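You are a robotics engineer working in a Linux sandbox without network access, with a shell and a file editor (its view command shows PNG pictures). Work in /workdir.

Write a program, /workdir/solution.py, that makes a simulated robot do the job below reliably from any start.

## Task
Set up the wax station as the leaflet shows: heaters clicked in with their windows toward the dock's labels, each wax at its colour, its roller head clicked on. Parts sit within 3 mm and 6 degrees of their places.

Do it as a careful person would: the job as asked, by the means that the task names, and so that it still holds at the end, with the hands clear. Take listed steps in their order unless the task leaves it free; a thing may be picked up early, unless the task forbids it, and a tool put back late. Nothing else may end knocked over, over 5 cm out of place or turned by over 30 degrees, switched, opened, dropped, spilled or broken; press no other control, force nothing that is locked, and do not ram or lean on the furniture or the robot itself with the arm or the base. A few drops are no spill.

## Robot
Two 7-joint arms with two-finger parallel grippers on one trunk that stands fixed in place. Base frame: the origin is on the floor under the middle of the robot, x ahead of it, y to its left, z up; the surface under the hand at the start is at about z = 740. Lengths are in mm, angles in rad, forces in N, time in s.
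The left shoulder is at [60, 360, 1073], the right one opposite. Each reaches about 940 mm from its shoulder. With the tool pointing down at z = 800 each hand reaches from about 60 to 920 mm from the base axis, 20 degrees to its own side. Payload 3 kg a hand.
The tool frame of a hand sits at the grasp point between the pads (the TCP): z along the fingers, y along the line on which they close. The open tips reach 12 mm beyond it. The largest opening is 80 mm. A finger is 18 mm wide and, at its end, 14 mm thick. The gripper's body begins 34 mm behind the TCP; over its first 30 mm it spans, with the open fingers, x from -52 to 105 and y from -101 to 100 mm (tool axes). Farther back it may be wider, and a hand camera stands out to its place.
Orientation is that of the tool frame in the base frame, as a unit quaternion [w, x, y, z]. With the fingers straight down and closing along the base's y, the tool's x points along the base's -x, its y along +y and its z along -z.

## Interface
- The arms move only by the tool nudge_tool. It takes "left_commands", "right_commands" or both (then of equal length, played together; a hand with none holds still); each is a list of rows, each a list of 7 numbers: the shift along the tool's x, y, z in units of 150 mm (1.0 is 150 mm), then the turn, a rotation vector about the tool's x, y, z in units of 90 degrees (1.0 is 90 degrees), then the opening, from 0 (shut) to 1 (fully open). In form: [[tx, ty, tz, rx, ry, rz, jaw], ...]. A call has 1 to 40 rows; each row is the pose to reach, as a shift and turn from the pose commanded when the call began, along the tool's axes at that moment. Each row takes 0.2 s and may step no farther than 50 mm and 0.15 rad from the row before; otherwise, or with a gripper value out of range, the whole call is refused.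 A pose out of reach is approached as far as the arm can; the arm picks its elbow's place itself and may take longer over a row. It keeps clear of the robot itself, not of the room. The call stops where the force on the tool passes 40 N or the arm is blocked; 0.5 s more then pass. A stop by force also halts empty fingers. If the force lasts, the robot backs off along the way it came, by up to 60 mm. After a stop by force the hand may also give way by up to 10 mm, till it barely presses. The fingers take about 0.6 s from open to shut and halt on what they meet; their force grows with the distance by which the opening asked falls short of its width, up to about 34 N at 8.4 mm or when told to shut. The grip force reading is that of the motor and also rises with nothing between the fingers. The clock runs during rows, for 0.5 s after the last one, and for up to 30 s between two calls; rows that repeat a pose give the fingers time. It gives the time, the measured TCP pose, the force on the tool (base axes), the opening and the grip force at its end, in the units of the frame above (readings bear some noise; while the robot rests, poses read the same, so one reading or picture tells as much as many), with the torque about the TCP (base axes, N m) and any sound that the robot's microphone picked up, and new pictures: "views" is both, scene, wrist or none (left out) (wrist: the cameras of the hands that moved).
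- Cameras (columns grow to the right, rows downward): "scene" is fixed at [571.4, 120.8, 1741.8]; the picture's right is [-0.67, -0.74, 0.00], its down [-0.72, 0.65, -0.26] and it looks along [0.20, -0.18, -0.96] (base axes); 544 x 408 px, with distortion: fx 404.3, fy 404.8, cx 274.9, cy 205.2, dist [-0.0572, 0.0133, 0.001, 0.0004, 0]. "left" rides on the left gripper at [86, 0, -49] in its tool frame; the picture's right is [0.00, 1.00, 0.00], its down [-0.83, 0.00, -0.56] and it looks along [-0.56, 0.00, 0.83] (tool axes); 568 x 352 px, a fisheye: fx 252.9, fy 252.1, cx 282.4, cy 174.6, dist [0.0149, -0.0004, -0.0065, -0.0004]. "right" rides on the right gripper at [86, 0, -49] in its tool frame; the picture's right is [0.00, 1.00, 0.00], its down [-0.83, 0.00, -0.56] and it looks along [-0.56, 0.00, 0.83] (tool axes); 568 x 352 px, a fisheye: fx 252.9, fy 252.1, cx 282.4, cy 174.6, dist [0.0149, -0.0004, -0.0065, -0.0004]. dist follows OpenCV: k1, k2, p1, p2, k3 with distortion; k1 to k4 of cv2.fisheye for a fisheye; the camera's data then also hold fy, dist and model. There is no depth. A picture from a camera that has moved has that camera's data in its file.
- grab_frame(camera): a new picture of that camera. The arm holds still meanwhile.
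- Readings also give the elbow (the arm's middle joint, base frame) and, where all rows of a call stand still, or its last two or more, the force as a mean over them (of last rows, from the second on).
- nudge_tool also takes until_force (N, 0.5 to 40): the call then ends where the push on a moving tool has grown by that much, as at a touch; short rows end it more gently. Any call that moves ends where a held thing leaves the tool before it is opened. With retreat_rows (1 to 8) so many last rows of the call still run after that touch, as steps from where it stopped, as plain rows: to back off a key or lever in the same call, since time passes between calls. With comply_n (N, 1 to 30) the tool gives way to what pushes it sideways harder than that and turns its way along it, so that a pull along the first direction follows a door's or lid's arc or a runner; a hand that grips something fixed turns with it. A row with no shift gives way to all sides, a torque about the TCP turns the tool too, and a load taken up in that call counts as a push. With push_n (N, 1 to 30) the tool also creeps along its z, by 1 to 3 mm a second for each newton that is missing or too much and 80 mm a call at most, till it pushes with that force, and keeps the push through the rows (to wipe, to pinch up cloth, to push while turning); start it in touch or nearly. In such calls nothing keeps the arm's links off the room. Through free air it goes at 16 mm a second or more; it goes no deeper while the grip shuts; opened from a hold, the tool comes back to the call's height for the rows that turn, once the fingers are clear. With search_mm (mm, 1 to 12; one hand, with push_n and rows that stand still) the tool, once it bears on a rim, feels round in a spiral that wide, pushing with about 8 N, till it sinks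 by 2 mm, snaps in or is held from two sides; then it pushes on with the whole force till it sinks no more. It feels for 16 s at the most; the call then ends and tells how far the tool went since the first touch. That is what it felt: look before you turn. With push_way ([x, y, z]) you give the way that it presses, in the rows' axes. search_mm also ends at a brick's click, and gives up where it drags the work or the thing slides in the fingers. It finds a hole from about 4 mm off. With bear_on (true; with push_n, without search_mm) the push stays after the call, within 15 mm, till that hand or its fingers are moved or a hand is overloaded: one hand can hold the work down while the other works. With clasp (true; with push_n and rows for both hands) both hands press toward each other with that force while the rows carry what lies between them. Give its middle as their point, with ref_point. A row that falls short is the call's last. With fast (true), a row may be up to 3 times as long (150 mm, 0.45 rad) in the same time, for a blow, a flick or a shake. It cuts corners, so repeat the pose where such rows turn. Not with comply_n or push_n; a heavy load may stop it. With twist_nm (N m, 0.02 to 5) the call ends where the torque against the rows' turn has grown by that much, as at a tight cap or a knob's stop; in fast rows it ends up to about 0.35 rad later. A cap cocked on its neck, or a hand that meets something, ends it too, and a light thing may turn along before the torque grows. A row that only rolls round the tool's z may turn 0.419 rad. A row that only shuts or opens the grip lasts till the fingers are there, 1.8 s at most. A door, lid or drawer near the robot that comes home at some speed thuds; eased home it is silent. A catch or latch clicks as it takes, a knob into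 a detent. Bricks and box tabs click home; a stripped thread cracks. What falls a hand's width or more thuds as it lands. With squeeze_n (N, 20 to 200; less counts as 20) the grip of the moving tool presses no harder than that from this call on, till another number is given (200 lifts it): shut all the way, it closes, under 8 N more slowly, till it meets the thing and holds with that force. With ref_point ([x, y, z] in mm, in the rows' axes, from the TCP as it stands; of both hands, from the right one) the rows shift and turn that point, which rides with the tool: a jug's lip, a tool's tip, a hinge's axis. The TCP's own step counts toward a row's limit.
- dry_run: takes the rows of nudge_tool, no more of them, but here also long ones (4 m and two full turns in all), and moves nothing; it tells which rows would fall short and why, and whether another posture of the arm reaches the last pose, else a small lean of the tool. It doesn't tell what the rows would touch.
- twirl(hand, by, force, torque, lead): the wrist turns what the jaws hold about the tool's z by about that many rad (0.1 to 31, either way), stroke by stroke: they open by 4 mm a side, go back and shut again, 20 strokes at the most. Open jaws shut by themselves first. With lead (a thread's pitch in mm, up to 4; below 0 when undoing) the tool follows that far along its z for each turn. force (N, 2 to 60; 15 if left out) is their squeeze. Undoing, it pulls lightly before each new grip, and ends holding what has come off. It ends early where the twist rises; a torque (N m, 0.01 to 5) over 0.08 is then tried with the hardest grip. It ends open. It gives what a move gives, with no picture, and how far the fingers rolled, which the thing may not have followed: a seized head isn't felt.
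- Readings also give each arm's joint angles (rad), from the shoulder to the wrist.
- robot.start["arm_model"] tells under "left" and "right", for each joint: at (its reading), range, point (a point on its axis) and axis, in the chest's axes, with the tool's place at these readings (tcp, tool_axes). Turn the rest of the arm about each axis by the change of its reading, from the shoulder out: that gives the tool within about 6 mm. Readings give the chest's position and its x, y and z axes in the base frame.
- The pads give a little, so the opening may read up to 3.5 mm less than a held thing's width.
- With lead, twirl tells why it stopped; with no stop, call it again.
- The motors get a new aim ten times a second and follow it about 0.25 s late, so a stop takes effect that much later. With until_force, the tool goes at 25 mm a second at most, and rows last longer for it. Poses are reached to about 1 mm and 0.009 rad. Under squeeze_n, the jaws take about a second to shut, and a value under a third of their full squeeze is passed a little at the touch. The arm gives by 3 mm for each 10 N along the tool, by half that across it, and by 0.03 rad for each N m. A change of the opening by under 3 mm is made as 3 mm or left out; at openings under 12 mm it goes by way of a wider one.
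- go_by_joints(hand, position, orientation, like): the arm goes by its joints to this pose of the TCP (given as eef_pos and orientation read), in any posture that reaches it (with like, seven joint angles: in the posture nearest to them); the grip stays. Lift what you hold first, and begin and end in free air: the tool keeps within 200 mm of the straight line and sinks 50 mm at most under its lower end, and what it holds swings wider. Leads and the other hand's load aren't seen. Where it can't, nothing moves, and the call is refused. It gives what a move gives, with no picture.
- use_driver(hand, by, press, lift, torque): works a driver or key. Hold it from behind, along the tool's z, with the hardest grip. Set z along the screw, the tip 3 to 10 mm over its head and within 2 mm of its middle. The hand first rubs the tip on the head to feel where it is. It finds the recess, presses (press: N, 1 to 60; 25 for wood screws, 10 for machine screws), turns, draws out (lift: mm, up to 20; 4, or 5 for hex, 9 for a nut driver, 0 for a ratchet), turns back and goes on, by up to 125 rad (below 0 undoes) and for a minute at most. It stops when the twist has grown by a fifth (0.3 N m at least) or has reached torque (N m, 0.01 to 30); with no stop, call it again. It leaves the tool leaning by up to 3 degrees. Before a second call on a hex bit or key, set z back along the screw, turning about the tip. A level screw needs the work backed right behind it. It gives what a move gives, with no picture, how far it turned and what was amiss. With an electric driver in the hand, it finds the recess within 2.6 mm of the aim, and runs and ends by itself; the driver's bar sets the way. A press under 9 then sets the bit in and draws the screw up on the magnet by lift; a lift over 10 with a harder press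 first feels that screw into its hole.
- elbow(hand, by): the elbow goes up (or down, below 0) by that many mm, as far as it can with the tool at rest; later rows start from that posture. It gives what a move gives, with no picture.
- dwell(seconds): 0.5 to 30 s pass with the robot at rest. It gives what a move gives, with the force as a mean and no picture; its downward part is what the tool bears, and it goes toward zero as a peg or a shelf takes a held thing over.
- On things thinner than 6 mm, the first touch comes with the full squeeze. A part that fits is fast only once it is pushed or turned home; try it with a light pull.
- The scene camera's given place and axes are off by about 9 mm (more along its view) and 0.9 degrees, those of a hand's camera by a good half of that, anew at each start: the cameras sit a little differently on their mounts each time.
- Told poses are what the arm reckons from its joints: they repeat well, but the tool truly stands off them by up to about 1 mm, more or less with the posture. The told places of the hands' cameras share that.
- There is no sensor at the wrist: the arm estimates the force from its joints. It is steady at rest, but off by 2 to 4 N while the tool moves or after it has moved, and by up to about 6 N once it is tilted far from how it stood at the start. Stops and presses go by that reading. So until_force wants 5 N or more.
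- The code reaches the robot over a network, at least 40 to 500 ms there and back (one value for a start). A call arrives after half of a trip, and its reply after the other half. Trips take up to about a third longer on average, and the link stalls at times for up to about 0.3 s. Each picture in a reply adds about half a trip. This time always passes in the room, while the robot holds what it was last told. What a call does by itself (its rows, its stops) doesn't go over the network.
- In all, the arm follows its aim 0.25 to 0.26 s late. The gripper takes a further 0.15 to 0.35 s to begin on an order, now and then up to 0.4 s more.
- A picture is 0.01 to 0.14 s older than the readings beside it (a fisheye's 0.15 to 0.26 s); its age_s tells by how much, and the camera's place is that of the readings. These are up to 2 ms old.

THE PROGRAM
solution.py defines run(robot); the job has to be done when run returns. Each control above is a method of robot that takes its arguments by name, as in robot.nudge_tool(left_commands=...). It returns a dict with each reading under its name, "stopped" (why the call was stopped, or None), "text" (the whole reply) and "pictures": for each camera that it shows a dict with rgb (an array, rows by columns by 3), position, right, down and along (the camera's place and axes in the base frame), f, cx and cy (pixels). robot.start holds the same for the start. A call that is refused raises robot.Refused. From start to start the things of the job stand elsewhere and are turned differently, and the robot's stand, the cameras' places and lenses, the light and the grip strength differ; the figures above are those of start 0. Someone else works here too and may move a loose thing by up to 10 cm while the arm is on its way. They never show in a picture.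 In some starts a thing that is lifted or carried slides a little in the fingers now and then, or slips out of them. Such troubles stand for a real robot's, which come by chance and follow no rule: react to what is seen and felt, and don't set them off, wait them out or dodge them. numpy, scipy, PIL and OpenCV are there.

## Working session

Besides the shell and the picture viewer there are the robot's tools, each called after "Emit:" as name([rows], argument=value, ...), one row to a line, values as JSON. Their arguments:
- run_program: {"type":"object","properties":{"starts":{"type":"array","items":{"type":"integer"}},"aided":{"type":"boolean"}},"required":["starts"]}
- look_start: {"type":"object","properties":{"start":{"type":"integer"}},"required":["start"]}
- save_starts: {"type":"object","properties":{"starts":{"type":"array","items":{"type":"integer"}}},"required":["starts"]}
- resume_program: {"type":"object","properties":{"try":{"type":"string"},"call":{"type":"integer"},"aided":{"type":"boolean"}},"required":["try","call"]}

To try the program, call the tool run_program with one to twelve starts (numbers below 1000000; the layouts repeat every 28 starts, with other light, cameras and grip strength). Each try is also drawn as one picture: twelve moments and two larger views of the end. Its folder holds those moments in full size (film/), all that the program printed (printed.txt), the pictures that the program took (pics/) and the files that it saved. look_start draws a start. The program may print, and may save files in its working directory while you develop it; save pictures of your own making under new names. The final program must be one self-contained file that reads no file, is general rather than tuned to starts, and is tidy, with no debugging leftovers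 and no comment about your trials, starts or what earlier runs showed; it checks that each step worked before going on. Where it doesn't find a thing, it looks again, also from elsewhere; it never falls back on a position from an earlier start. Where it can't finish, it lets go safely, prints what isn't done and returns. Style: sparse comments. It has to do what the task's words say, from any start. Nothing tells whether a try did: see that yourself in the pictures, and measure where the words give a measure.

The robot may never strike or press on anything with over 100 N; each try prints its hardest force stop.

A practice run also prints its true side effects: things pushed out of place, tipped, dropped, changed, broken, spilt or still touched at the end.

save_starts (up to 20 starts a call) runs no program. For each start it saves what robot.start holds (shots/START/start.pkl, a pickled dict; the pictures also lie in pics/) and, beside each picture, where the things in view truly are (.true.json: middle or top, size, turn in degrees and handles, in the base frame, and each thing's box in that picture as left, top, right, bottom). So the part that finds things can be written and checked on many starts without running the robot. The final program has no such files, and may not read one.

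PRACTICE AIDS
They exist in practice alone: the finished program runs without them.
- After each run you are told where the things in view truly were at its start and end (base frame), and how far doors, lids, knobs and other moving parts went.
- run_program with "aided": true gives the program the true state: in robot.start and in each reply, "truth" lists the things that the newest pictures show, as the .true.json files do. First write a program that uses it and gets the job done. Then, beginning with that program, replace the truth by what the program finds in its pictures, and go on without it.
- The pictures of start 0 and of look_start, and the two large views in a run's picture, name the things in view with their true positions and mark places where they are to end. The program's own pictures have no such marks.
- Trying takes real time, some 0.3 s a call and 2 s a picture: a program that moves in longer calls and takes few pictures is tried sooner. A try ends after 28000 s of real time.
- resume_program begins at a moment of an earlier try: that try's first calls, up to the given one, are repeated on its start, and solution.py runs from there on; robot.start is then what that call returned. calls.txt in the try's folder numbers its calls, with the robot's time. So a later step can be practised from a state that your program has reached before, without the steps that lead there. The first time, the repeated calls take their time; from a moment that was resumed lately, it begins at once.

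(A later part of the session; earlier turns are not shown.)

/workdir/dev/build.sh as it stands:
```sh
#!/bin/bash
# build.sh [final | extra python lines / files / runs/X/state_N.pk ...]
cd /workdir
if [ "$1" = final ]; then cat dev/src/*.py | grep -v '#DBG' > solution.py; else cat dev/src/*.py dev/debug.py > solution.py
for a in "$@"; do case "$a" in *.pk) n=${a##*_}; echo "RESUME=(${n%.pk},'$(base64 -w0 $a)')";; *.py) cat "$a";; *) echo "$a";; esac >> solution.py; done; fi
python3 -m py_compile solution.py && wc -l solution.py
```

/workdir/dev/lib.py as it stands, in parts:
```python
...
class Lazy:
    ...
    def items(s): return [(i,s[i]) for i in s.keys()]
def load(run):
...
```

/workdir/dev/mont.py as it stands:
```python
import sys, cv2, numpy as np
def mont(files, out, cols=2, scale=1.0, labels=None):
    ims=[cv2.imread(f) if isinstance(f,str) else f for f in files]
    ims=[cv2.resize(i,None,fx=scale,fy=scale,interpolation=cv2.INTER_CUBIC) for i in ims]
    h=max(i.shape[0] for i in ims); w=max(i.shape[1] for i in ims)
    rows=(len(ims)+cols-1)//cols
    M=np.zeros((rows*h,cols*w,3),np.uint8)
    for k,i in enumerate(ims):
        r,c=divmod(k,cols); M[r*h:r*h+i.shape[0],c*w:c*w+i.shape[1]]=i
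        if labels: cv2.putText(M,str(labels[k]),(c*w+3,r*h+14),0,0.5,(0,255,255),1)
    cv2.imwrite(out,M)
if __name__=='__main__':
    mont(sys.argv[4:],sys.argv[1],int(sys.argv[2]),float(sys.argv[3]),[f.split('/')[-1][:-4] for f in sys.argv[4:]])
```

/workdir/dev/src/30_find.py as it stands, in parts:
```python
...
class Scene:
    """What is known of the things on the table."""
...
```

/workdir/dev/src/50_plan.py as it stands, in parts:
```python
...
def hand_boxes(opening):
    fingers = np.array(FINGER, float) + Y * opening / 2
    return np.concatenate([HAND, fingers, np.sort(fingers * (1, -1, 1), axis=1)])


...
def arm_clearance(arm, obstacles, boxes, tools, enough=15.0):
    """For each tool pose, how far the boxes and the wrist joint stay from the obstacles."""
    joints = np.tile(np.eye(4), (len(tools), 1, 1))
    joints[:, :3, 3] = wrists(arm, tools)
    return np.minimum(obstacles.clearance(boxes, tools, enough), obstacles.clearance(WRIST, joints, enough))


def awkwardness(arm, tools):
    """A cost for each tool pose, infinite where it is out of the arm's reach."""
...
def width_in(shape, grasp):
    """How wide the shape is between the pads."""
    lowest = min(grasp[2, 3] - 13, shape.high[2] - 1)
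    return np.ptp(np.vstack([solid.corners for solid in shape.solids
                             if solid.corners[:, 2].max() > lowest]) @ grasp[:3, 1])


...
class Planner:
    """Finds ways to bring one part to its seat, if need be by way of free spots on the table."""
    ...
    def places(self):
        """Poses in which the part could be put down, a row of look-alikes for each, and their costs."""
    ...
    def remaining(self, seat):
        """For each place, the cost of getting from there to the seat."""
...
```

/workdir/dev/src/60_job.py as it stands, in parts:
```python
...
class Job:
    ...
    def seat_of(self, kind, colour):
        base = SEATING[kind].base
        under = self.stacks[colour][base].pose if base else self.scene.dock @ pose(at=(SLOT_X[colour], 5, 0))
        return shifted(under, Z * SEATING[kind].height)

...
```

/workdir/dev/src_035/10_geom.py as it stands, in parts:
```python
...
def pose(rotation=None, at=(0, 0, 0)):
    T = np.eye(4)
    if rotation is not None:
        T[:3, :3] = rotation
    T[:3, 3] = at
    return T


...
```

```bash
cd /workdir; dev/ev 036_start10 150 | grep -n "" | sed -n 1,60p; ls runs/036_start10 | grep state | sed 's/state_//; s/.pk//' | sort -n | tr '\n' ' '; dev/build.sh runs/036_start12/state_509.pk
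```

```text
1:===== heater green
2:!! the heater slipped out at [725 165 866]
3:search heater 0.63 at [722 139 802] yaw -79 tilt 129 | err [0 0 -0] yaw -79 tilt 53
4:search cover 0.69 at [742 71 772] yaw 97 tilt 0 | err [-0 -0 -0] yaw -83 tilt 0
5:plan heater left c5 az -5 t 40^ L530 -> az 0 t 40^ L706 h86 SEAT
6:===== heater yellow
7: DROPPED heater 3 9 [845 237 812]
8:!! the heater slipped out at [838 214 812]
9:search heater 0.50 at [921 246 764] yaw -91 tilt 90 | err [-1 0 1] yaw -91 tilt 90
10:plan heater left c1 az 100 t 7^ L632 -> az -70 t 45v L545 h78 to [730 204 748] up skew 0
11:plan heater left c0 az 20 t 40^ L518 -> az -0 t 40^ L648 h86 SEAT
12:===== heater pink
13:!! no way was found 
14:search heater 0.49 at [920 248 763] yaw 89 tilt 91 | err [-0 -1 2] yaw -91 tilt 90
15:!! no way was found 
16:search heater 0.59 at [920 246 765 ] yaw 89 tilt 91 | err [-0 0 1 ] yaw -91 tilt 90
17:!! no way was found 
18:search heater 0.61 at [919 246 767] yaw -91 tilt 90 | err [0 0 -1] yaw -91 tilt 90
19:!! no way was found 
20:===== head yellow
21: DROPPED yellow head 3 15 [682 71 830]
22:!! the yellow head slipped out at [700 78 831]
23:search yellow head 0.69 at [674 70 762 ] yaw 94 tilt 0 | err [-0 -0 0 ] yaw -86 tilt 0
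24:search cover 0.56 at [737 10 772] yaw 94 tilt 0 | err [-0 0 -0] yaw -87 tilt 0
25:plan yellow head left c4 az-176 t 5v L615 -> az 40 t 5v L596 h20 to [745 294 748] up skew 0
26:!! things aren't where they were
27:search cover 0.49 at [742 71 772] yaw 97 tilt 0 | err [-0 -0 -0] yaw -83 tilt 0
28:plan yellow head left c4 az-175 t 5^ L614 -> az 40 t 5^ L596 h20 to [745 294 748] up skew 0
29:search yellow head 0.61 at [734 120 757] yaw -161 tilt 110 | err [0 0 0] yaw -160 tilt 108
30:plan yellow head left c23 az -72 t 26v L595 -> az -30 t 5v L595 h12 to [697 62 759] lying skew 0
31:plan yellow head left c8 az -30 t 35v L531 -> az-100 t 55^ L661 h16 to [745 294 748] up skew 0
32:!! things aren't where they were
33:search yellow head 0.53 at [681 72 757] yaw -120 tilt 110 | err [-0 -0 0] yaw -120 tilt 108
34:plan yellow head right c22 az -23 t 26^ L640 -> az -30 t 5^ L672 h12 to [697 62 759] lying skew 0
35:plan yellow head right c15 az -30 t 35v L645 -> az 20 t 55^ L708 h16 to [655 294 748] up skew 0
36:!! things aren't where they were
37:search yellow head 0.65 at [682 72 757] yaw -120 tilt 109 | err [-0 -0 0] yaw -120 tilt 108
38:plan yellow head right c21 az -31 t 24^ L651 -> az -30 t 5^ L672 h12 to [697 62 759] lying skew 0
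39:plan yellow head left c18 az -30 t 35v L531 -> az-100 t 55^ L661 h16 to [745 294 748] up skew 15
40:!! things aren't where they were
41:search yellow head 0.67 at [680 72 751] yaw -120 tilt 108 | err [0 -0 6] yaw -120 tilt 108
42:NOTE shove yellow head left [703 111 769 ] [675 64 769 ] [0 0 -1 ]
43:!! no way was found 
44:search yellow head 0.71 at [652 36 756] yaw -131 tilt 107 | err [-1 -0 1] yaw -131 tilt 108
45:plan yellow head right c21 az -38 t 22^ L616 -> az -30 t 5^ L672 h12 to [697 62 759] lying skew 0
46:!! things aren't where they were
47:search yellow head 0.72 at [682 72 756] yaw -120 tilt 108 | err [-0 0 1] yaw -120 tilt 108
48:plan yellow head right c21 az -32 t 23^ L654 -> az -30 t 5^ L672 h12 to [697 62 759] lying skew 0
49:!! things aren't where they were
50:===== cover green
51: DROPPED cover 16 21 [730 -199 851]
52:search cover 0.56 at [743 -236 760] yaw 20 tilt 90 | err [0 0 2] yaw -161 tilt 90
53:plan cover left c6 az -86 t 25v L641 -> az -70 t 25v L552 h46 to [715 204 748] up skew 0
54:!! things aren't where they were
55:search cover 0.62 at [742 72 772] yaw 98 tilt 0 | err [-0 -1 -0] yaw -83 tilt 0
56:plan cover left c7 az -87 t 25v L643 -> az-110 t 25v L602 h46 to [700 144 748] up skew 0
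57:!! things aren't where they were
58:search cover 0.46 at [737 10 772] yaw 89 tilt 0 | err [-0 1 -0] yaw -87 tilt 0
59:search cover 0.38 at [743 70 772] yaw 98 tilt 0 | err [-1 0 -0] yaw -83 tilt 0
60:plan cover right c8 az 98 t 25v L695 -> az 70 t 25v L656 h46 to [685 144 748] up skew 0
43 60 104 117 145 177 178 190 203 216 243 277 319 333 349 371 397 405 432 441 469 478 493 519 529 556 565 600 613 632 648 671 694 727 740 765 840 844 857 870 883 910 918 944 956 983 1000 1017 1034 1051 1068 1085 1102 1119 1143 1147 1160 1173 1186 1218 1238 1265 1282 1299 1316 1333 1350 1367 1384 1401 1418 1435 2090 solution.py
```

Emit:
resume_program(try="036_start12", call=509, aided=true)

```text
start 12: the program ran to its end; ended at 1385 s after 253 calls; force stops 0; side effects: none; picture: runs/037_start12/film.png
truly, at the start (base frame, mm): wax heater dock middle [855.0, 20.0, 766.0], turned -90.0 degrees; honey wax cartridge middle [659.0, -291.0, 806.0], turned 57.0 degrees; clear roller cover middle [735.0, 130.0, 772.0], turned -86.0 degrees; rose wax cartridge middle [855.0, -242.0, 806.0], turned -86.0 degrees; clear roller cover middle [735.0, 30.0, 772.0], turned -93.0 degrees; aloe wax cartridge middle [755.0, -287.0, 806.0], turned -11.0 degrees; clear roller cover middle [710.0, -74.0, 772.0], turned -95.0 degrees; after wax oil bottle middle [670.0, -140.0, 804.0], turned -90.0 degrees; roll-on heater middle [675.0, 275.0, 798.0], turned -82.0 degrees; yellow roller head middle [655.0, 60.0, 762.0], turned -85.0 degrees; roll-on heater middle [765.0, 263.0, 798.0], turned -95.0 degrees; pink roller head middle [655.0, -30.0, 762.0], turned -98.0 degrees; roll-on heater middle [855.0, 275.0, 798.0], turned -87.0 degrees; green roller head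 middle [655.0, 150.0, 762.0], turned -90.0 degrees; wax station board middle [770.0, 20.0, 744.0], turned -90.0 degrees; scrap tray middle [885.0, -375.0, 752.0], turned -90.0 degrees
truly, at the end (base frame, mm): wax heater dock middle [855.0, 20.0, 766.0], turned -90.0 degrees; honey wax cartridge middle [860.0, 125.0, 832.0], turned 90.0 degrees; clear roller cover middle [860.0, 126.0, 890.0], turned -91.0 degrees; rose wax cartridge middle [860.0, 50.0, 832.0], turned -90.0 degrees; clear roller cover middle [860.0, 50.0, 890.0], turned -90.0 degrees; aloe wax cartridge middle [860.0, -25.0, 832.0], turned -90.0 degrees; clear roller cover middle [860.0, -24.0, 890.0], turned 91.0 degrees; after wax oil bottle middle [860.0, -95.0, 822.0], turned 89.0 degrees; roll-on heater middle [860.0, -25.0, 816.0], turned -90.0 degrees; yellow roller head middle [860.0, 125.0, 896.0], turned -90.0 degrees; roll-on heater middle [860.0, 50.0, 816.0], turned -90.0 degrees; pink roller head middle [860.0, 50.0, 896.0], turned -90.0 degrees; roll-on heater middle [860.0, 125.0, 816.0], turned -90.0 degrees; green roller head middle [860.0, -25.0, 896.0], turned -89.0 degrees; scrap tray middle [885.0, -375.0, 752.0], turned -90.0 degrees
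restored [array([0.8, 0.2, 0.1]), array([ 0. ,  0.1, -0.1])]
```

```bash
cd /workdir; dev/lg 037 170 | grep -v '^    ' | sed -n 1,30p
```

```text
===== heater green
===== heater yellow
===== heater pink
===== wax yellow
===== wax pink
===== wax green
===== head yellow
===== head pink
===== head green
 CHECKPOINT 510
 confirm cover 0.62 at [724.3 119.8 772.1] yaw 85 tilt 0 | true-me [0.7 2.2 -0.1] yaw -96 tilt 0
 confirm cover 0.57 at [734.7 27.9 772.1] yaw 89 tilt 0 | true-me [1.3 2.1 -0.1] yaw -92 tilt 0
 confirm cover 0.61 at [708.9 -75.8 772.1] yaw 86 tilt 0 | true-me [1.1 1.8 -0.1] yaw -94 tilt 0
search green roller head 0.58 at [671.3 60.8 759.3] yaw 47 tilt 105 | true-me [1.7 2.2 -1.3] yaw -134 tilt 108
 oriented [0. 0.] at [671.3 60.8 759.3] yaw 47 tilt 105 | true-me [1.7 2.2 -1.3] yaw -134 tilt 108
plan green roller head right c26.4 az -46 t 30^ L656 -> az -90 t 27^ L650 h5 to [760.1 -247.6 762.4] lying skew 15
 before grip green roller head 0.85 shown 1.00 moved [0.7 2. -0.4] at [672.2 62.9 758.9] yaw -133 tilt 104 | true-me [0.8 0.1 -0.9] yaw -134 tilt 108
 before grip green roller head 0.87 shown 1.00 moved [0.4 0. 0.6] at [672.3 63. 758.7] yaw -133 tilt 108 | true-me [0.7 -0. -0.7] yaw -134 tilt 108
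 in hand green roller head 0.11 0.20 0.30 SLID UNSEEN
 CHECKPOINT 537
search green roller head 0.65 at [758.8 -260.6 757.7] yaw -12 tilt 108 | true-me [0.2 -0.4 0.3] yaw 169 tilt 108
 oriented [0. 0.] at [758.8 -260.6 757.7] yaw -12 tilt 108 | true-me [0.2 -0.4 0.3] yaw 169 tilt 108
plan green roller head right c4.6 az 79 t 33v L605 -> az 90 t 55^ L661 h13 to [745.4 -415.6 743.9] lying skew 0
 before grip green roller head 0.86 shown 0.97 moved [-0.1 -1. 0.8] at [758.9 -261.6 758.3] yaw 169 tilt 109 | true-me [0.1 0.6 -0.3] yaw 169 tilt 108
 before grip green roller head 0.74 shown 1.00 moved [-0.8 0.7 0.1] at [758. -260.9 758.6] yaw 168 tilt 108 | true-me [1. -0.1 -0.6] yaw 169 tilt 108
 doubt oil bottle 0.23 0.14
 in hand green roller head 0.77 0.82 change [0.4 0.5 -0.1] [-0. 0. -0.2] at [745.6 -410.2 777.9] yaw -0 tilt 20 | true-me [-0.6 0.2 0.1] yaw 0 tilt 20
 CHECKPOINT 563
search green roller head 0.65 at [744.6 -413.2 754. ] yaw -1 tilt 0 | true-me [0.4 0.2 -0. ] yaw 0 tilt 0
 oriented [0. 0.] at [744.6 -413.2 754. ] yaw -1 tilt 0 | true-me [0.4 0.2 -0. ] yaw 0 tilt 0
```

```bash
cd /workdir; dev/lg 036_start10 150 | awk '/===== cover green/{on=1} on' | grep -v '^    [lr] ' | grep -v "oriented\|CHECKP" | sed -n 1,70p
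```

```text
===== cover green
plan cover right c6.0 az 97 t 5v L646 -> az -10 t 5v L580 h47 to [730.5 -245.2 748.1] up skew 0
 before grip cover 0.63 shown 1.00 moved [-1.7 -2.3 0. ] at [733.9 -72.1 772.1] yaw 97 tilt 0 | true-me [1.1 2.1 -0.1] yaw -83 tilt 0
 doubt oil bottle 0.15 0.28
 before grip cover 0.71 shown 1.00 moved [0.4 2.5 0. ] at [734.2 -69.6 772.1] yaw 97 tilt 0 | true-me [0.8 -0.4 -0.1] yaw -83 tilt 0
 doubt oil bottle 0.24 0.66
 DROPPED cover 16 21 [730.4 -199. 851.1]
SETBACK the cover slipped out
 confirm rose wax 0.78 at [855.1 -242.3 806.1] yaw 94 tilt 0 | true-me [-0.1 0.3 -0.1] yaw -86 tilt 0
 confirm oil bottle 0.56 at [669.5 -140.6 804.1] yaw -90 tilt 0 | true-me [0.5 0.6 -0.1] yaw -90 tilt 0
search cover 0.56 at [743.2 -236. 760.1] yaw 20 tilt 90 | true-me [0.8 0. 2.9] yaw -161 tilt 90
plan cover left c6.9 az -86 t 25v L641 -> az -70 t 25v L552 h46 to [715.2 204.8 748.1] up skew 0
 before grip cover 0.70 shown 0.89 moved [1.4 0.4 0. ] at [738.7 11.3 772.1] yaw -86 tilt 0 | true-me [-1.7 -0.3 -0.1] yaw -87 tilt 0
 before grip cover 0.31 shown 0.54 moved [-0.7 -3.7 0. ] at [738. 7.6 772.1] yaw -85 tilt 0 | true-me [-1. 3.4 -0.1] yaw -87 tilt 0
 doubt cover -0.53 0.34
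SETBACK things aren't where they were
 confirm yellow roller head 0.78 at [681.9 72.2 757. ] yaw -120 tilt 110 | true-me [0.1 -0.2 1. ] yaw -120 tilt 108
 confirm cover 0.60 at [737.7 10.8 772.1] yaw -87 tilt 0 | true-me [-0.7 0.2 -0.1] yaw -87 tilt 0
search cover 0.62 at [742.2 72.3 772.1] yaw 98 tilt 0 | true-me [-0.2 -1.3 -0.1] yaw -83 tilt 0
plan cover left c7.2 az -87 t 25v L643 -> az-110 t 25v L602 h46 to [700.2 144.8 748.1] up skew 0
 before grip cover 0.72 shown 0.93 moved [-0.7 0.4 0. ] at [737. 11.2 772.1] yaw -87 tilt 0 | true-me [-0. -0.2 -0.1] yaw -87 tilt 0
 before grip cover 0.25 shown 0.64 moved [0.2 0.6 0. ] at [737.2 11.8 772.1] yaw -87 tilt 0 | true-me [-0.2 -0.8 -0.1] yaw -87 tilt 0
 doubt cover -0.30 0.36
SETBACK things aren't where they were
 confirm yellow roller head 0.66 at [682.1 71.7 758.6] yaw -120 tilt 107 | true-me [-0.1 0.3 -0.6] yaw -120 tilt 108
 confirm pink roller head 0.59 at [654.7 -30.6 762. ] yaw 82 tilt 0 | true-me [0.3 0.6 0. ] yaw -98 tilt 0
search cover 0.46 at [737.5 10. 772.1] yaw 89 tilt 0 | true-me [-0.5 1. -0.1] yaw -87 tilt 0
search cover 0.38 at [743.9 70.9 772.1] yaw 98 tilt 0 | true-me [-1.9 0.1 -0.1] yaw -83 tilt 0
plan cover right c8.7 az 98 t 25v L695 -> az 70 t 25v L656 h46 to [685.2 144.8 748.1] up skew 0
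 before grip cover 0.60 shown 0.91 moved [-0.9 1.8 0. ] at [743. 72.7 772.1] yaw 96 tilt 0 | true-me [-1. -1.7 -0.1] yaw -83 tilt 0
 before grip cover 0.61 shown 0.68 moved [-1.7 -1. 0. ] at [741.3 71.7 772.1] yaw 97 tilt 0 | true-me [0.7 -0.7 -0.1] yaw -83 tilt 0
 doubt cover -0.15 0.32
 DROPPED cover 6 8 [696.5 129.9 801.9]
SETBACK the cover slipped out
 confirm yellow roller head 0.79 at [681.4 68.7 755.8] yaw -120 tilt 108 | true-me [0.6 1.3 2.2] yaw -120 tilt 108
search cover 0.62 at [694.5 131.3 772.1] yaw -160 tilt 0 | true-me [0.5 -0.3 -0.1] yaw -161 tilt 0
plan cover right c1.2 az -1 t 40^ L606 -> az -0 t 40^ L676 h47 SEAT
 before grip cover 0.69 shown 1.00 moved [0.6 0.1 0. ] at [738.1 10. 772.1] yaw -87 tilt 0 | true-me [-1.1 1. -0.1] yaw -87 tilt 0
 before grip cover 0.79 shown 1.00 moved [-0.4 -0.4 0. ] at [737.6 9.6 772.1] yaw -87 tilt 0 | true-me [-0.6 1.4 -0.1] yaw -87 tilt 0
 DROPPED cover 9 13 [799.1 -17.9 901.1]
SETBACK the cover slipped out at [802.4 -19.2 920.8]
SETBACK the cover slipped out
search cover 0.47 at [756.8 -17. 762.8] yaw 88 tilt 91 | true-me [-0.8 1. 0.2] yaw -93 tilt 90
plan cover right c3.5 az 110 t 40^ L697 -> az -0 t 40^ L676 h47 SEAT
 before grip cover 0.72 shown 1.00 moved [1. -0.6 0. ] at [695.4 130.7 772.1] yaw 21 tilt 0 | true-me [-0.4 0.3 -0.1] yaw -161 tilt 0
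 before grip cover 0.75 shown 1.00 moved [1. -0.5 0. ] at [696.4 130.1 772.1] yaw 19 tilt 0 | true-me [-1.4 0.9 -0.1] yaw -161 tilt 0
 in hand cover 0.65 0.71 change [0.3 0.7 1.2] [0. -0. 0.1] at [815. -25.2 943.6] yaw -90 tilt 0 | true-me [-0. 0.2 -1.6] yaw 90 tilt 0
 seat seen 0.75 [0.1 0.4 0. ] [-0. -0. 0.2]
 lowered: left 0.9 at [859.7 -25.5 891. ] yaw -90 tilt 0 | true-me [0.3 0.5 -1. ] yaw 90 tilt 0
 released: left 0.9 False at [859.7 -25.5 891. ] yaw -90 tilt 0 | true-me [0.3 0.5 -1. ] yaw 90 tilt 0
 in seat cover 0.0 0.72 0.50 [0. -0.3 0.9]
===== bottle blue
plan oil bottle right c11.9 az-150 t 30^ L673 -> az 30 t 30^ L667 h110 SEAT
 before grip oil bottle 0.59 shown 1.00 moved [0.6 0.6 0. ] at [670.2 -140. 804.1] yaw 120 tilt 0 | true-me [-0.2 0. -0.1] yaw -90 tilt 0
 before grip oil bottle 0.69 shown 1.00 moved [0.3 0.8 0. ] at [670.5 -139.2 804.1] yaw 120 tilt 0 | true-me [-0.5 -0.8 -0.1] yaw -90 tilt 0
 DROPPED oil bottle 14 22 [708. -69.7 815. ]
SETBACK the oil bottle slipped out at [710.6 -70.4 814.7]
SETBACK the oil bottle slipped out
 confirm pink roller head 0.64 at [654.4 -30.5 762. ] yaw 83 tilt 0 | true-me [0.6 0.5 0. ] yaw -98 tilt 0
 confirm cover 0.55 at [757.3 -15.8 762.8] yaw 87 tilt 89 | true-me [-1.3 -0.2 0.2] yaw -93 tilt 90
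search oil bottle 0.58 at [744. -132.1 764.3] yaw 32 tilt 93 | true-me [-1. 1.1 0.7] yaw 32 tilt 90
plan oil bottle right c15.5 az 122 t 28v L667 -> az -10 t 65^ L674 h49 to [745.3 129.8 748.1] up skew 0
 before grip oil bottle 0.78 shown 0.57 moved [1.2 -1.4 0.8] at [744.9 -133.8 767. ] yaw -149 tilt 91 | true-me [-1.9 2.8 -2. ] yaw 32 tilt 90
 before grip oil bottle 0.54 shown 1.00 moved [-2.1 2.9 -1.4] at [742.8 -130.8 766.3] yaw -149 tilt 90 | true-me [0.2 -0.2 -1.3] yaw 32 tilt 90
 doubt cover 0.07 0.16
 in hand oil bottle 0.38 0.56 SLID change [0.2 1.1 -1.5] [-1.3 0.4 -0.1] at [747.3 129.8 823.9] yaw -100 tilt 2 | true-me [0.7 0.2 1.1] yaw 53 tilt 1
plan oil bottle right c9.7 az 20 t 45^ L649 -> az 15 t 45^ L644 h110 SEAT
 before grip oil bottle 0.56 shown 1.00 moved [1. -0.4 0. ] at [746.2 129.4 804.1] yaw -70 tilt 0 | true-me [-0.2 0.6 -0.1] yaw 53 tilt 0
 before grip oil bottle 0.47 shown 1.00 moved [0.1 -0.1 0. ] at [746.4 129.3 804.1] yaw -70 tilt 0 | true-me [-0.4 0.7 -0.1] yaw 53 tilt 0
 in hand oil bottle 0.45 0.61 SLID change [0. -3.5 0.9] [-2.2 0. 0. ] at [794.2 -95.8 862.3] yaw -75 tilt 2 | true-me [0.8 1.8 -1.3] yaw 48 tilt 1
```

```bash
cd /workdir; cat dev/lib.py | head -70; grep -c "aren't where" runs/03[25]_*/fine.txt runs/02[367]_*/fine.txt | grep -v ":0"
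```

```text
import glob, pickle, json, sys, time
for _f in sorted(glob.glob('/workdir/dev/src/*.py')): exec(compile(open(_f).read(),_f,'exec'))
exec(open('/workdir/dev/debug.py').read())
def log(*a,level=0): print(*a)
np.set_printoptions(precision=2,suppress=True,linewidth=200)
sys.path.insert(0,'/workdir/dev')
from mont import mont
def shape_of(n):
    if 'dock' in n: return DOCK
    if 'heater' in n: return HEATER
    if 'cover' in n: return COVER
    if 'bottle' in n: return BOTTLE
    if 'tray' in n: return TRAY
    for c,w in WAXES.items():
        if w+' wax' in n: return WAX[c]
        if c+' roller' in n: return HEAD[c]
class Lazy:
    def __init__(s,S,cams): s.S,s.cams,s.site,s.cache=S,cams,None,{}
    def __getitem__(s,i):
        if i not in s.cache:
            if len(s.cache)>40: s.cache.pop(next(iter(s.cache)))
            x=s.S[i]; v=View(x['pic'],s.cams[x['cam']],x['read'][x['cam']+'_opening'])
            if s.site is not None: v.balance(s.site)
            s.cache[i]=v
        return s.cache[i]
    def keys(s): return [i for i,x in enumerate(s.S) if x['cam']!='scene']
    def __iter__(s): return iter(s.keys())
    def __len__(s): return len(s.S)
    def values(s): return [s[i] for i in s.keys()]
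    def items(s): return [(i,s[i]) for i in s.keys()]
def load(run):
    import os
    if os.path.exists(f'/workdir/runs/{run}/shots.pkl'): S=pickle.load(open(f'/workdir/runs/{run}/shots.pkl','rb'))
    else:
        S=[]; f=open(f'/workdir/runs/{run}/shots.pk','rb')
        while f.peek(1): S.append(pickle.load(f))
    cams={'left':Camera(),'right':Camera()}
    V=Lazy(S,cams)
    T={}
    for s in S:
        for t in s['truth'] or []: T[(t['name'],tuple(t['centre']))]=t
    return S,cams,V,list(T.values())
def true_pose(t):
    sh=shape_of(t['name']); R=turn(Z,t['yaw'])
    return pose(R,np.array(t['centre'])-Z*t['size'][2]/2)
def draw(view,group,sc=3,reach=3,others=(),crop=None,found=True):
    im=cv2.resize(view.smooth[...,::-1].astype(np.uint8),None,fx=sc,fy=sc,interpolation=cv2.INTER_CUBIC)
    m=cv2.resize(view.mask,None,fx=sc,fy=sc,interpolation=cv2.INTER_NEAREST)
    cv2.drawContours(im,cv2.findContours(m,cv2.RETR_LIST,cv2.CHAIN_APPROX_NONE)[0],-1,(255,255,0),1)
    e=Edges(view,group,reach,others)
    for p,w,o,f in zip(e.pixels,e.way,e.offset,e.firmness()):
        a=(p+0.5)*sc-0.5; b=(p+w*o+0.5)*sc-0.5
        if found and f>0.1: cv2.line(im,tuple((a*16).astype(int)),tuple((b*16).astype(int)),(0,255,255),1,cv2.LINE_AA,4)
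        cv2.circle(im,tuple((a*16).astype(int)),12,(0,0,255),-1,cv2.LINE_AA,4)
    if crop and len(e.pixels):
        c=(e.pixels.min(0)+e.pixels.max(0))/2*sc; x0=int(np.clip(c[0]-crop[0]/2,0,im.shape[1]-crop[0])); y0=int(np.clip(c[1]-crop[1]/2,0,im.shape[0]-crop[1]))
        im=im[y0:y0+crop[1],x0:x0+crop[0]]
    return im
def load_state(run):
    S,cams,V,T=load(run)
    f=sorted(glob.glob(f'/workdir/runs/{run}/state_*.pk'),key=lambda s:int(s.split('_')[-1][:-3]))[0]
    st=pickle.load(open(f,'rb')); cams['left'].error,cams['right'].error=st['cams']
    V.site=st['site']
    return V,st
def cmap(v):
    pal=np.array([(0,255,0),(180,105,255),(0,0,255),(0,220,255),(255,80,0),(200,0,140),(155,155,155),(100,100,100),(120,120,60),(0,0,0)],np.float32)
    return np.clip(v.colours@pal,0,255).astype(np.uint8)*(v.mask[...,None]>0)
class FakeArm(Arm):
    def __init__(s,n):
        s.name=n; s.side=1 if n=='left' else -1; s.shoulder=np.array([60.,360*s.side,1073])
runs/032_start404/fine.txt:2
runs/032_start406/fine.txt:1
runs/032_start413/fine.txt:2
runs/035_start414/fine.txt:1
runs/035_start415/fine.txt:1
runs/035_start421/fine.txt:1
runs/035_start422/fine.txt:1
runs/023_start340/fine.txt:2
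runs/023_start347/fine.txt:1
runs/023_start357/fine.txt:1
runs/026_start365/fine.txt:1
runs/026_start372/fine.txt:1
runs/026_start373/fine.txt:2
runs/026_start376/fine.txt:1
runs/027_start383/fine.txt:1
runs/027_start391/fine.txt:2
runs/027_start395/fine.txt:1
```

```bash
cd /workdir; sed -n 1,30p dev/t_plan.py; cat > dev/t_x.py <<'EOF'
exec(open('/workdir/dev/t_plan.py').read().split("if __name__")[0])
st=pickle.load(open('/workdir/runs/036_start10/state_177.pk','rb')); sc=Scene(st['site']); sc.dock=st['dock']
for p,d in zip(sc.parts,st['parts']): p.__dict__.update(d)
job=Job.__new__(Job); job.scene,job.arms=sc,arms
job.stacks={c:{k:sc.parts[i] for k,i in s.items()} for c,s in st['stacks'].items()}
part=[p for p in sc.parts if p.name=='heater' and not p.seated][0]; print(part.pose,part.found); part.found=True
pl=Planner(sc,arms,part); seat=job.seat_of('heater','pink')
print(len(pl.places[0]), np.isfinite(pl.remaining(seat)).sum())
for cost,arm,grasp,costs in pl.holds:
    if arm.name=='right': continue
    tool=(part.pose@grasp)[None]
    if tool[0,2,2]<-0.3 and abs(tool[0,2,1])<0.3 and np.isfinite(awkwardness(arm,tool)[0]):
        b=hand_boxes(width_in(part.shape,grasp)+12)
        print(cost,tool[0,:3,3],tool[0,:3,2],'%.1f'%awkwardness(arm,tool)[0],arm_clearance(arm,pl.floor,b,tool),arm_clearance(arm,pl.things,b,tool),np.isfinite(costs).sum())
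EOF
python3 dev/t_x.py | head -50
```

```text
exec(open('/workdir/dev/lib.py').read())
class FakeArm(Arm):
    def __init__(s,n):
        s.name=n; s.side=1 if n=='left' else -1; s.shoulder=np.array([60.,360*s.side,1073])
arms=[FakeArm('left'),FakeArm('right')]
def layout(n):
    T={}
    for f in glob.glob(f'/workdir/shots/{n}/pics/*.true.json'):
        for t in json.load(open(f))['things']: T[(t['name'],tuple(t['centre']))]=t
    return list(T.values())
def tp(t):
    sh=shape_of(t['name'])
    if t['tilt']<10: return true_pose(t)
    wide=t['foot_top_z'][1]-t['foot_top_z'][0]<40
    R=turn(Z,t['yaw'])@turn(X,-90) if wide else turn(Z,t['yaw']+180)@turn(Y,90)
    return pose(R,np.array(t['centre'])-R@sh.middle)
def scene_of(n):
    L=layout(n); sc=Scene(true_pose([t for t in L if 'dock' in t['name']][0]))
    for t in L:
        sh=shape_of(t['name'])
        for p in sc.parts:
            if p.shape is sh and not p.found: p.pose=tp(t); p.found=True; break
    return sc
def descr(m):
    a=m.start@m.grasp; b=m.end@m.grasp
    f=lambda T:'az%4.0f t%3.0f%s L%.0f'%(heading(T[:3,2]),np.degrees(np.arccos(-T[2,2])),'^' if T[2,0]>0 else 'v',np.linalg.norm(wrists(m.arm,T[None])[0]-m.arm.shoulder))
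    return '%s c%.1f %s -> %s h%.0f'%(m.arm.name[0],m.cost,f(a),f(b),m.grasp[2,3])
if __name__=='__main__':
  for n in map(int,sys.argv[1:]):
    sc=scene_of(n); d=sc.dock; H={'heater':18,'wax':26,'head':133.6,'cover':118,'bottle':18}; out=[]
[[ -0.02   0.01   1.   871.54]
 [ -1.    -0.04  -0.02 247.81]
 [  0.04  -1.     0.01 763.69]
 [  0.     0.     0.     1.  ]] True
516 478
1.0 [917.67 247.04 772.19] [ 0.43 -0.04 -0.9 ] 3.6 [7.55] [-17.06] 32
1.0 [916.32 247.04 771.4 ] [ 0.58 -0.04 -0.81] 2.0 [6.47] [-7.03] 26
1.0 [916.32 247.04 771.4 ] [ 0.58 -0.04 -0.81] 1.7 [1.05] [-7.03] 26
1.0 [917.67 247.04 772.19] [ 0.43 -0.04 -0.9 ] 3.3 [7.55] [-6.4] 29
6.0 [928.57 247.03 778.97] [ 0.71 -0.04 -0.7 ] 2.3 [14.2] [-6.89] 18
7.0 [906.58 247.55 778.8 ] [ 0.71 -0.04 -0.7 ] 0.4 [14.03] [-6.77] 14
7.0 [904.25 247.5  775.98] [ 0.82 -0.04 -0.57] 3.1 [10.03] [-7.07] 7
6.0 [928.57 247.03 778.97] [ 0.71 -0.04 -0.7 ] 2.0 [-10.73] [-6.89] 0
7.0 [904.25 247.5  775.98] [ 0.82 -0.04 -0.57] 2.8 [-25.29] [-7.07] 0
7.0 [906.58 247.55 778.8 ] [ 0.71 -0.04 -0.7 ] 0.1 [-10.9] [-6.77] 0
```

```bash
cd /workdir; dev/build.sh
```

```text
2089 solution.py
```

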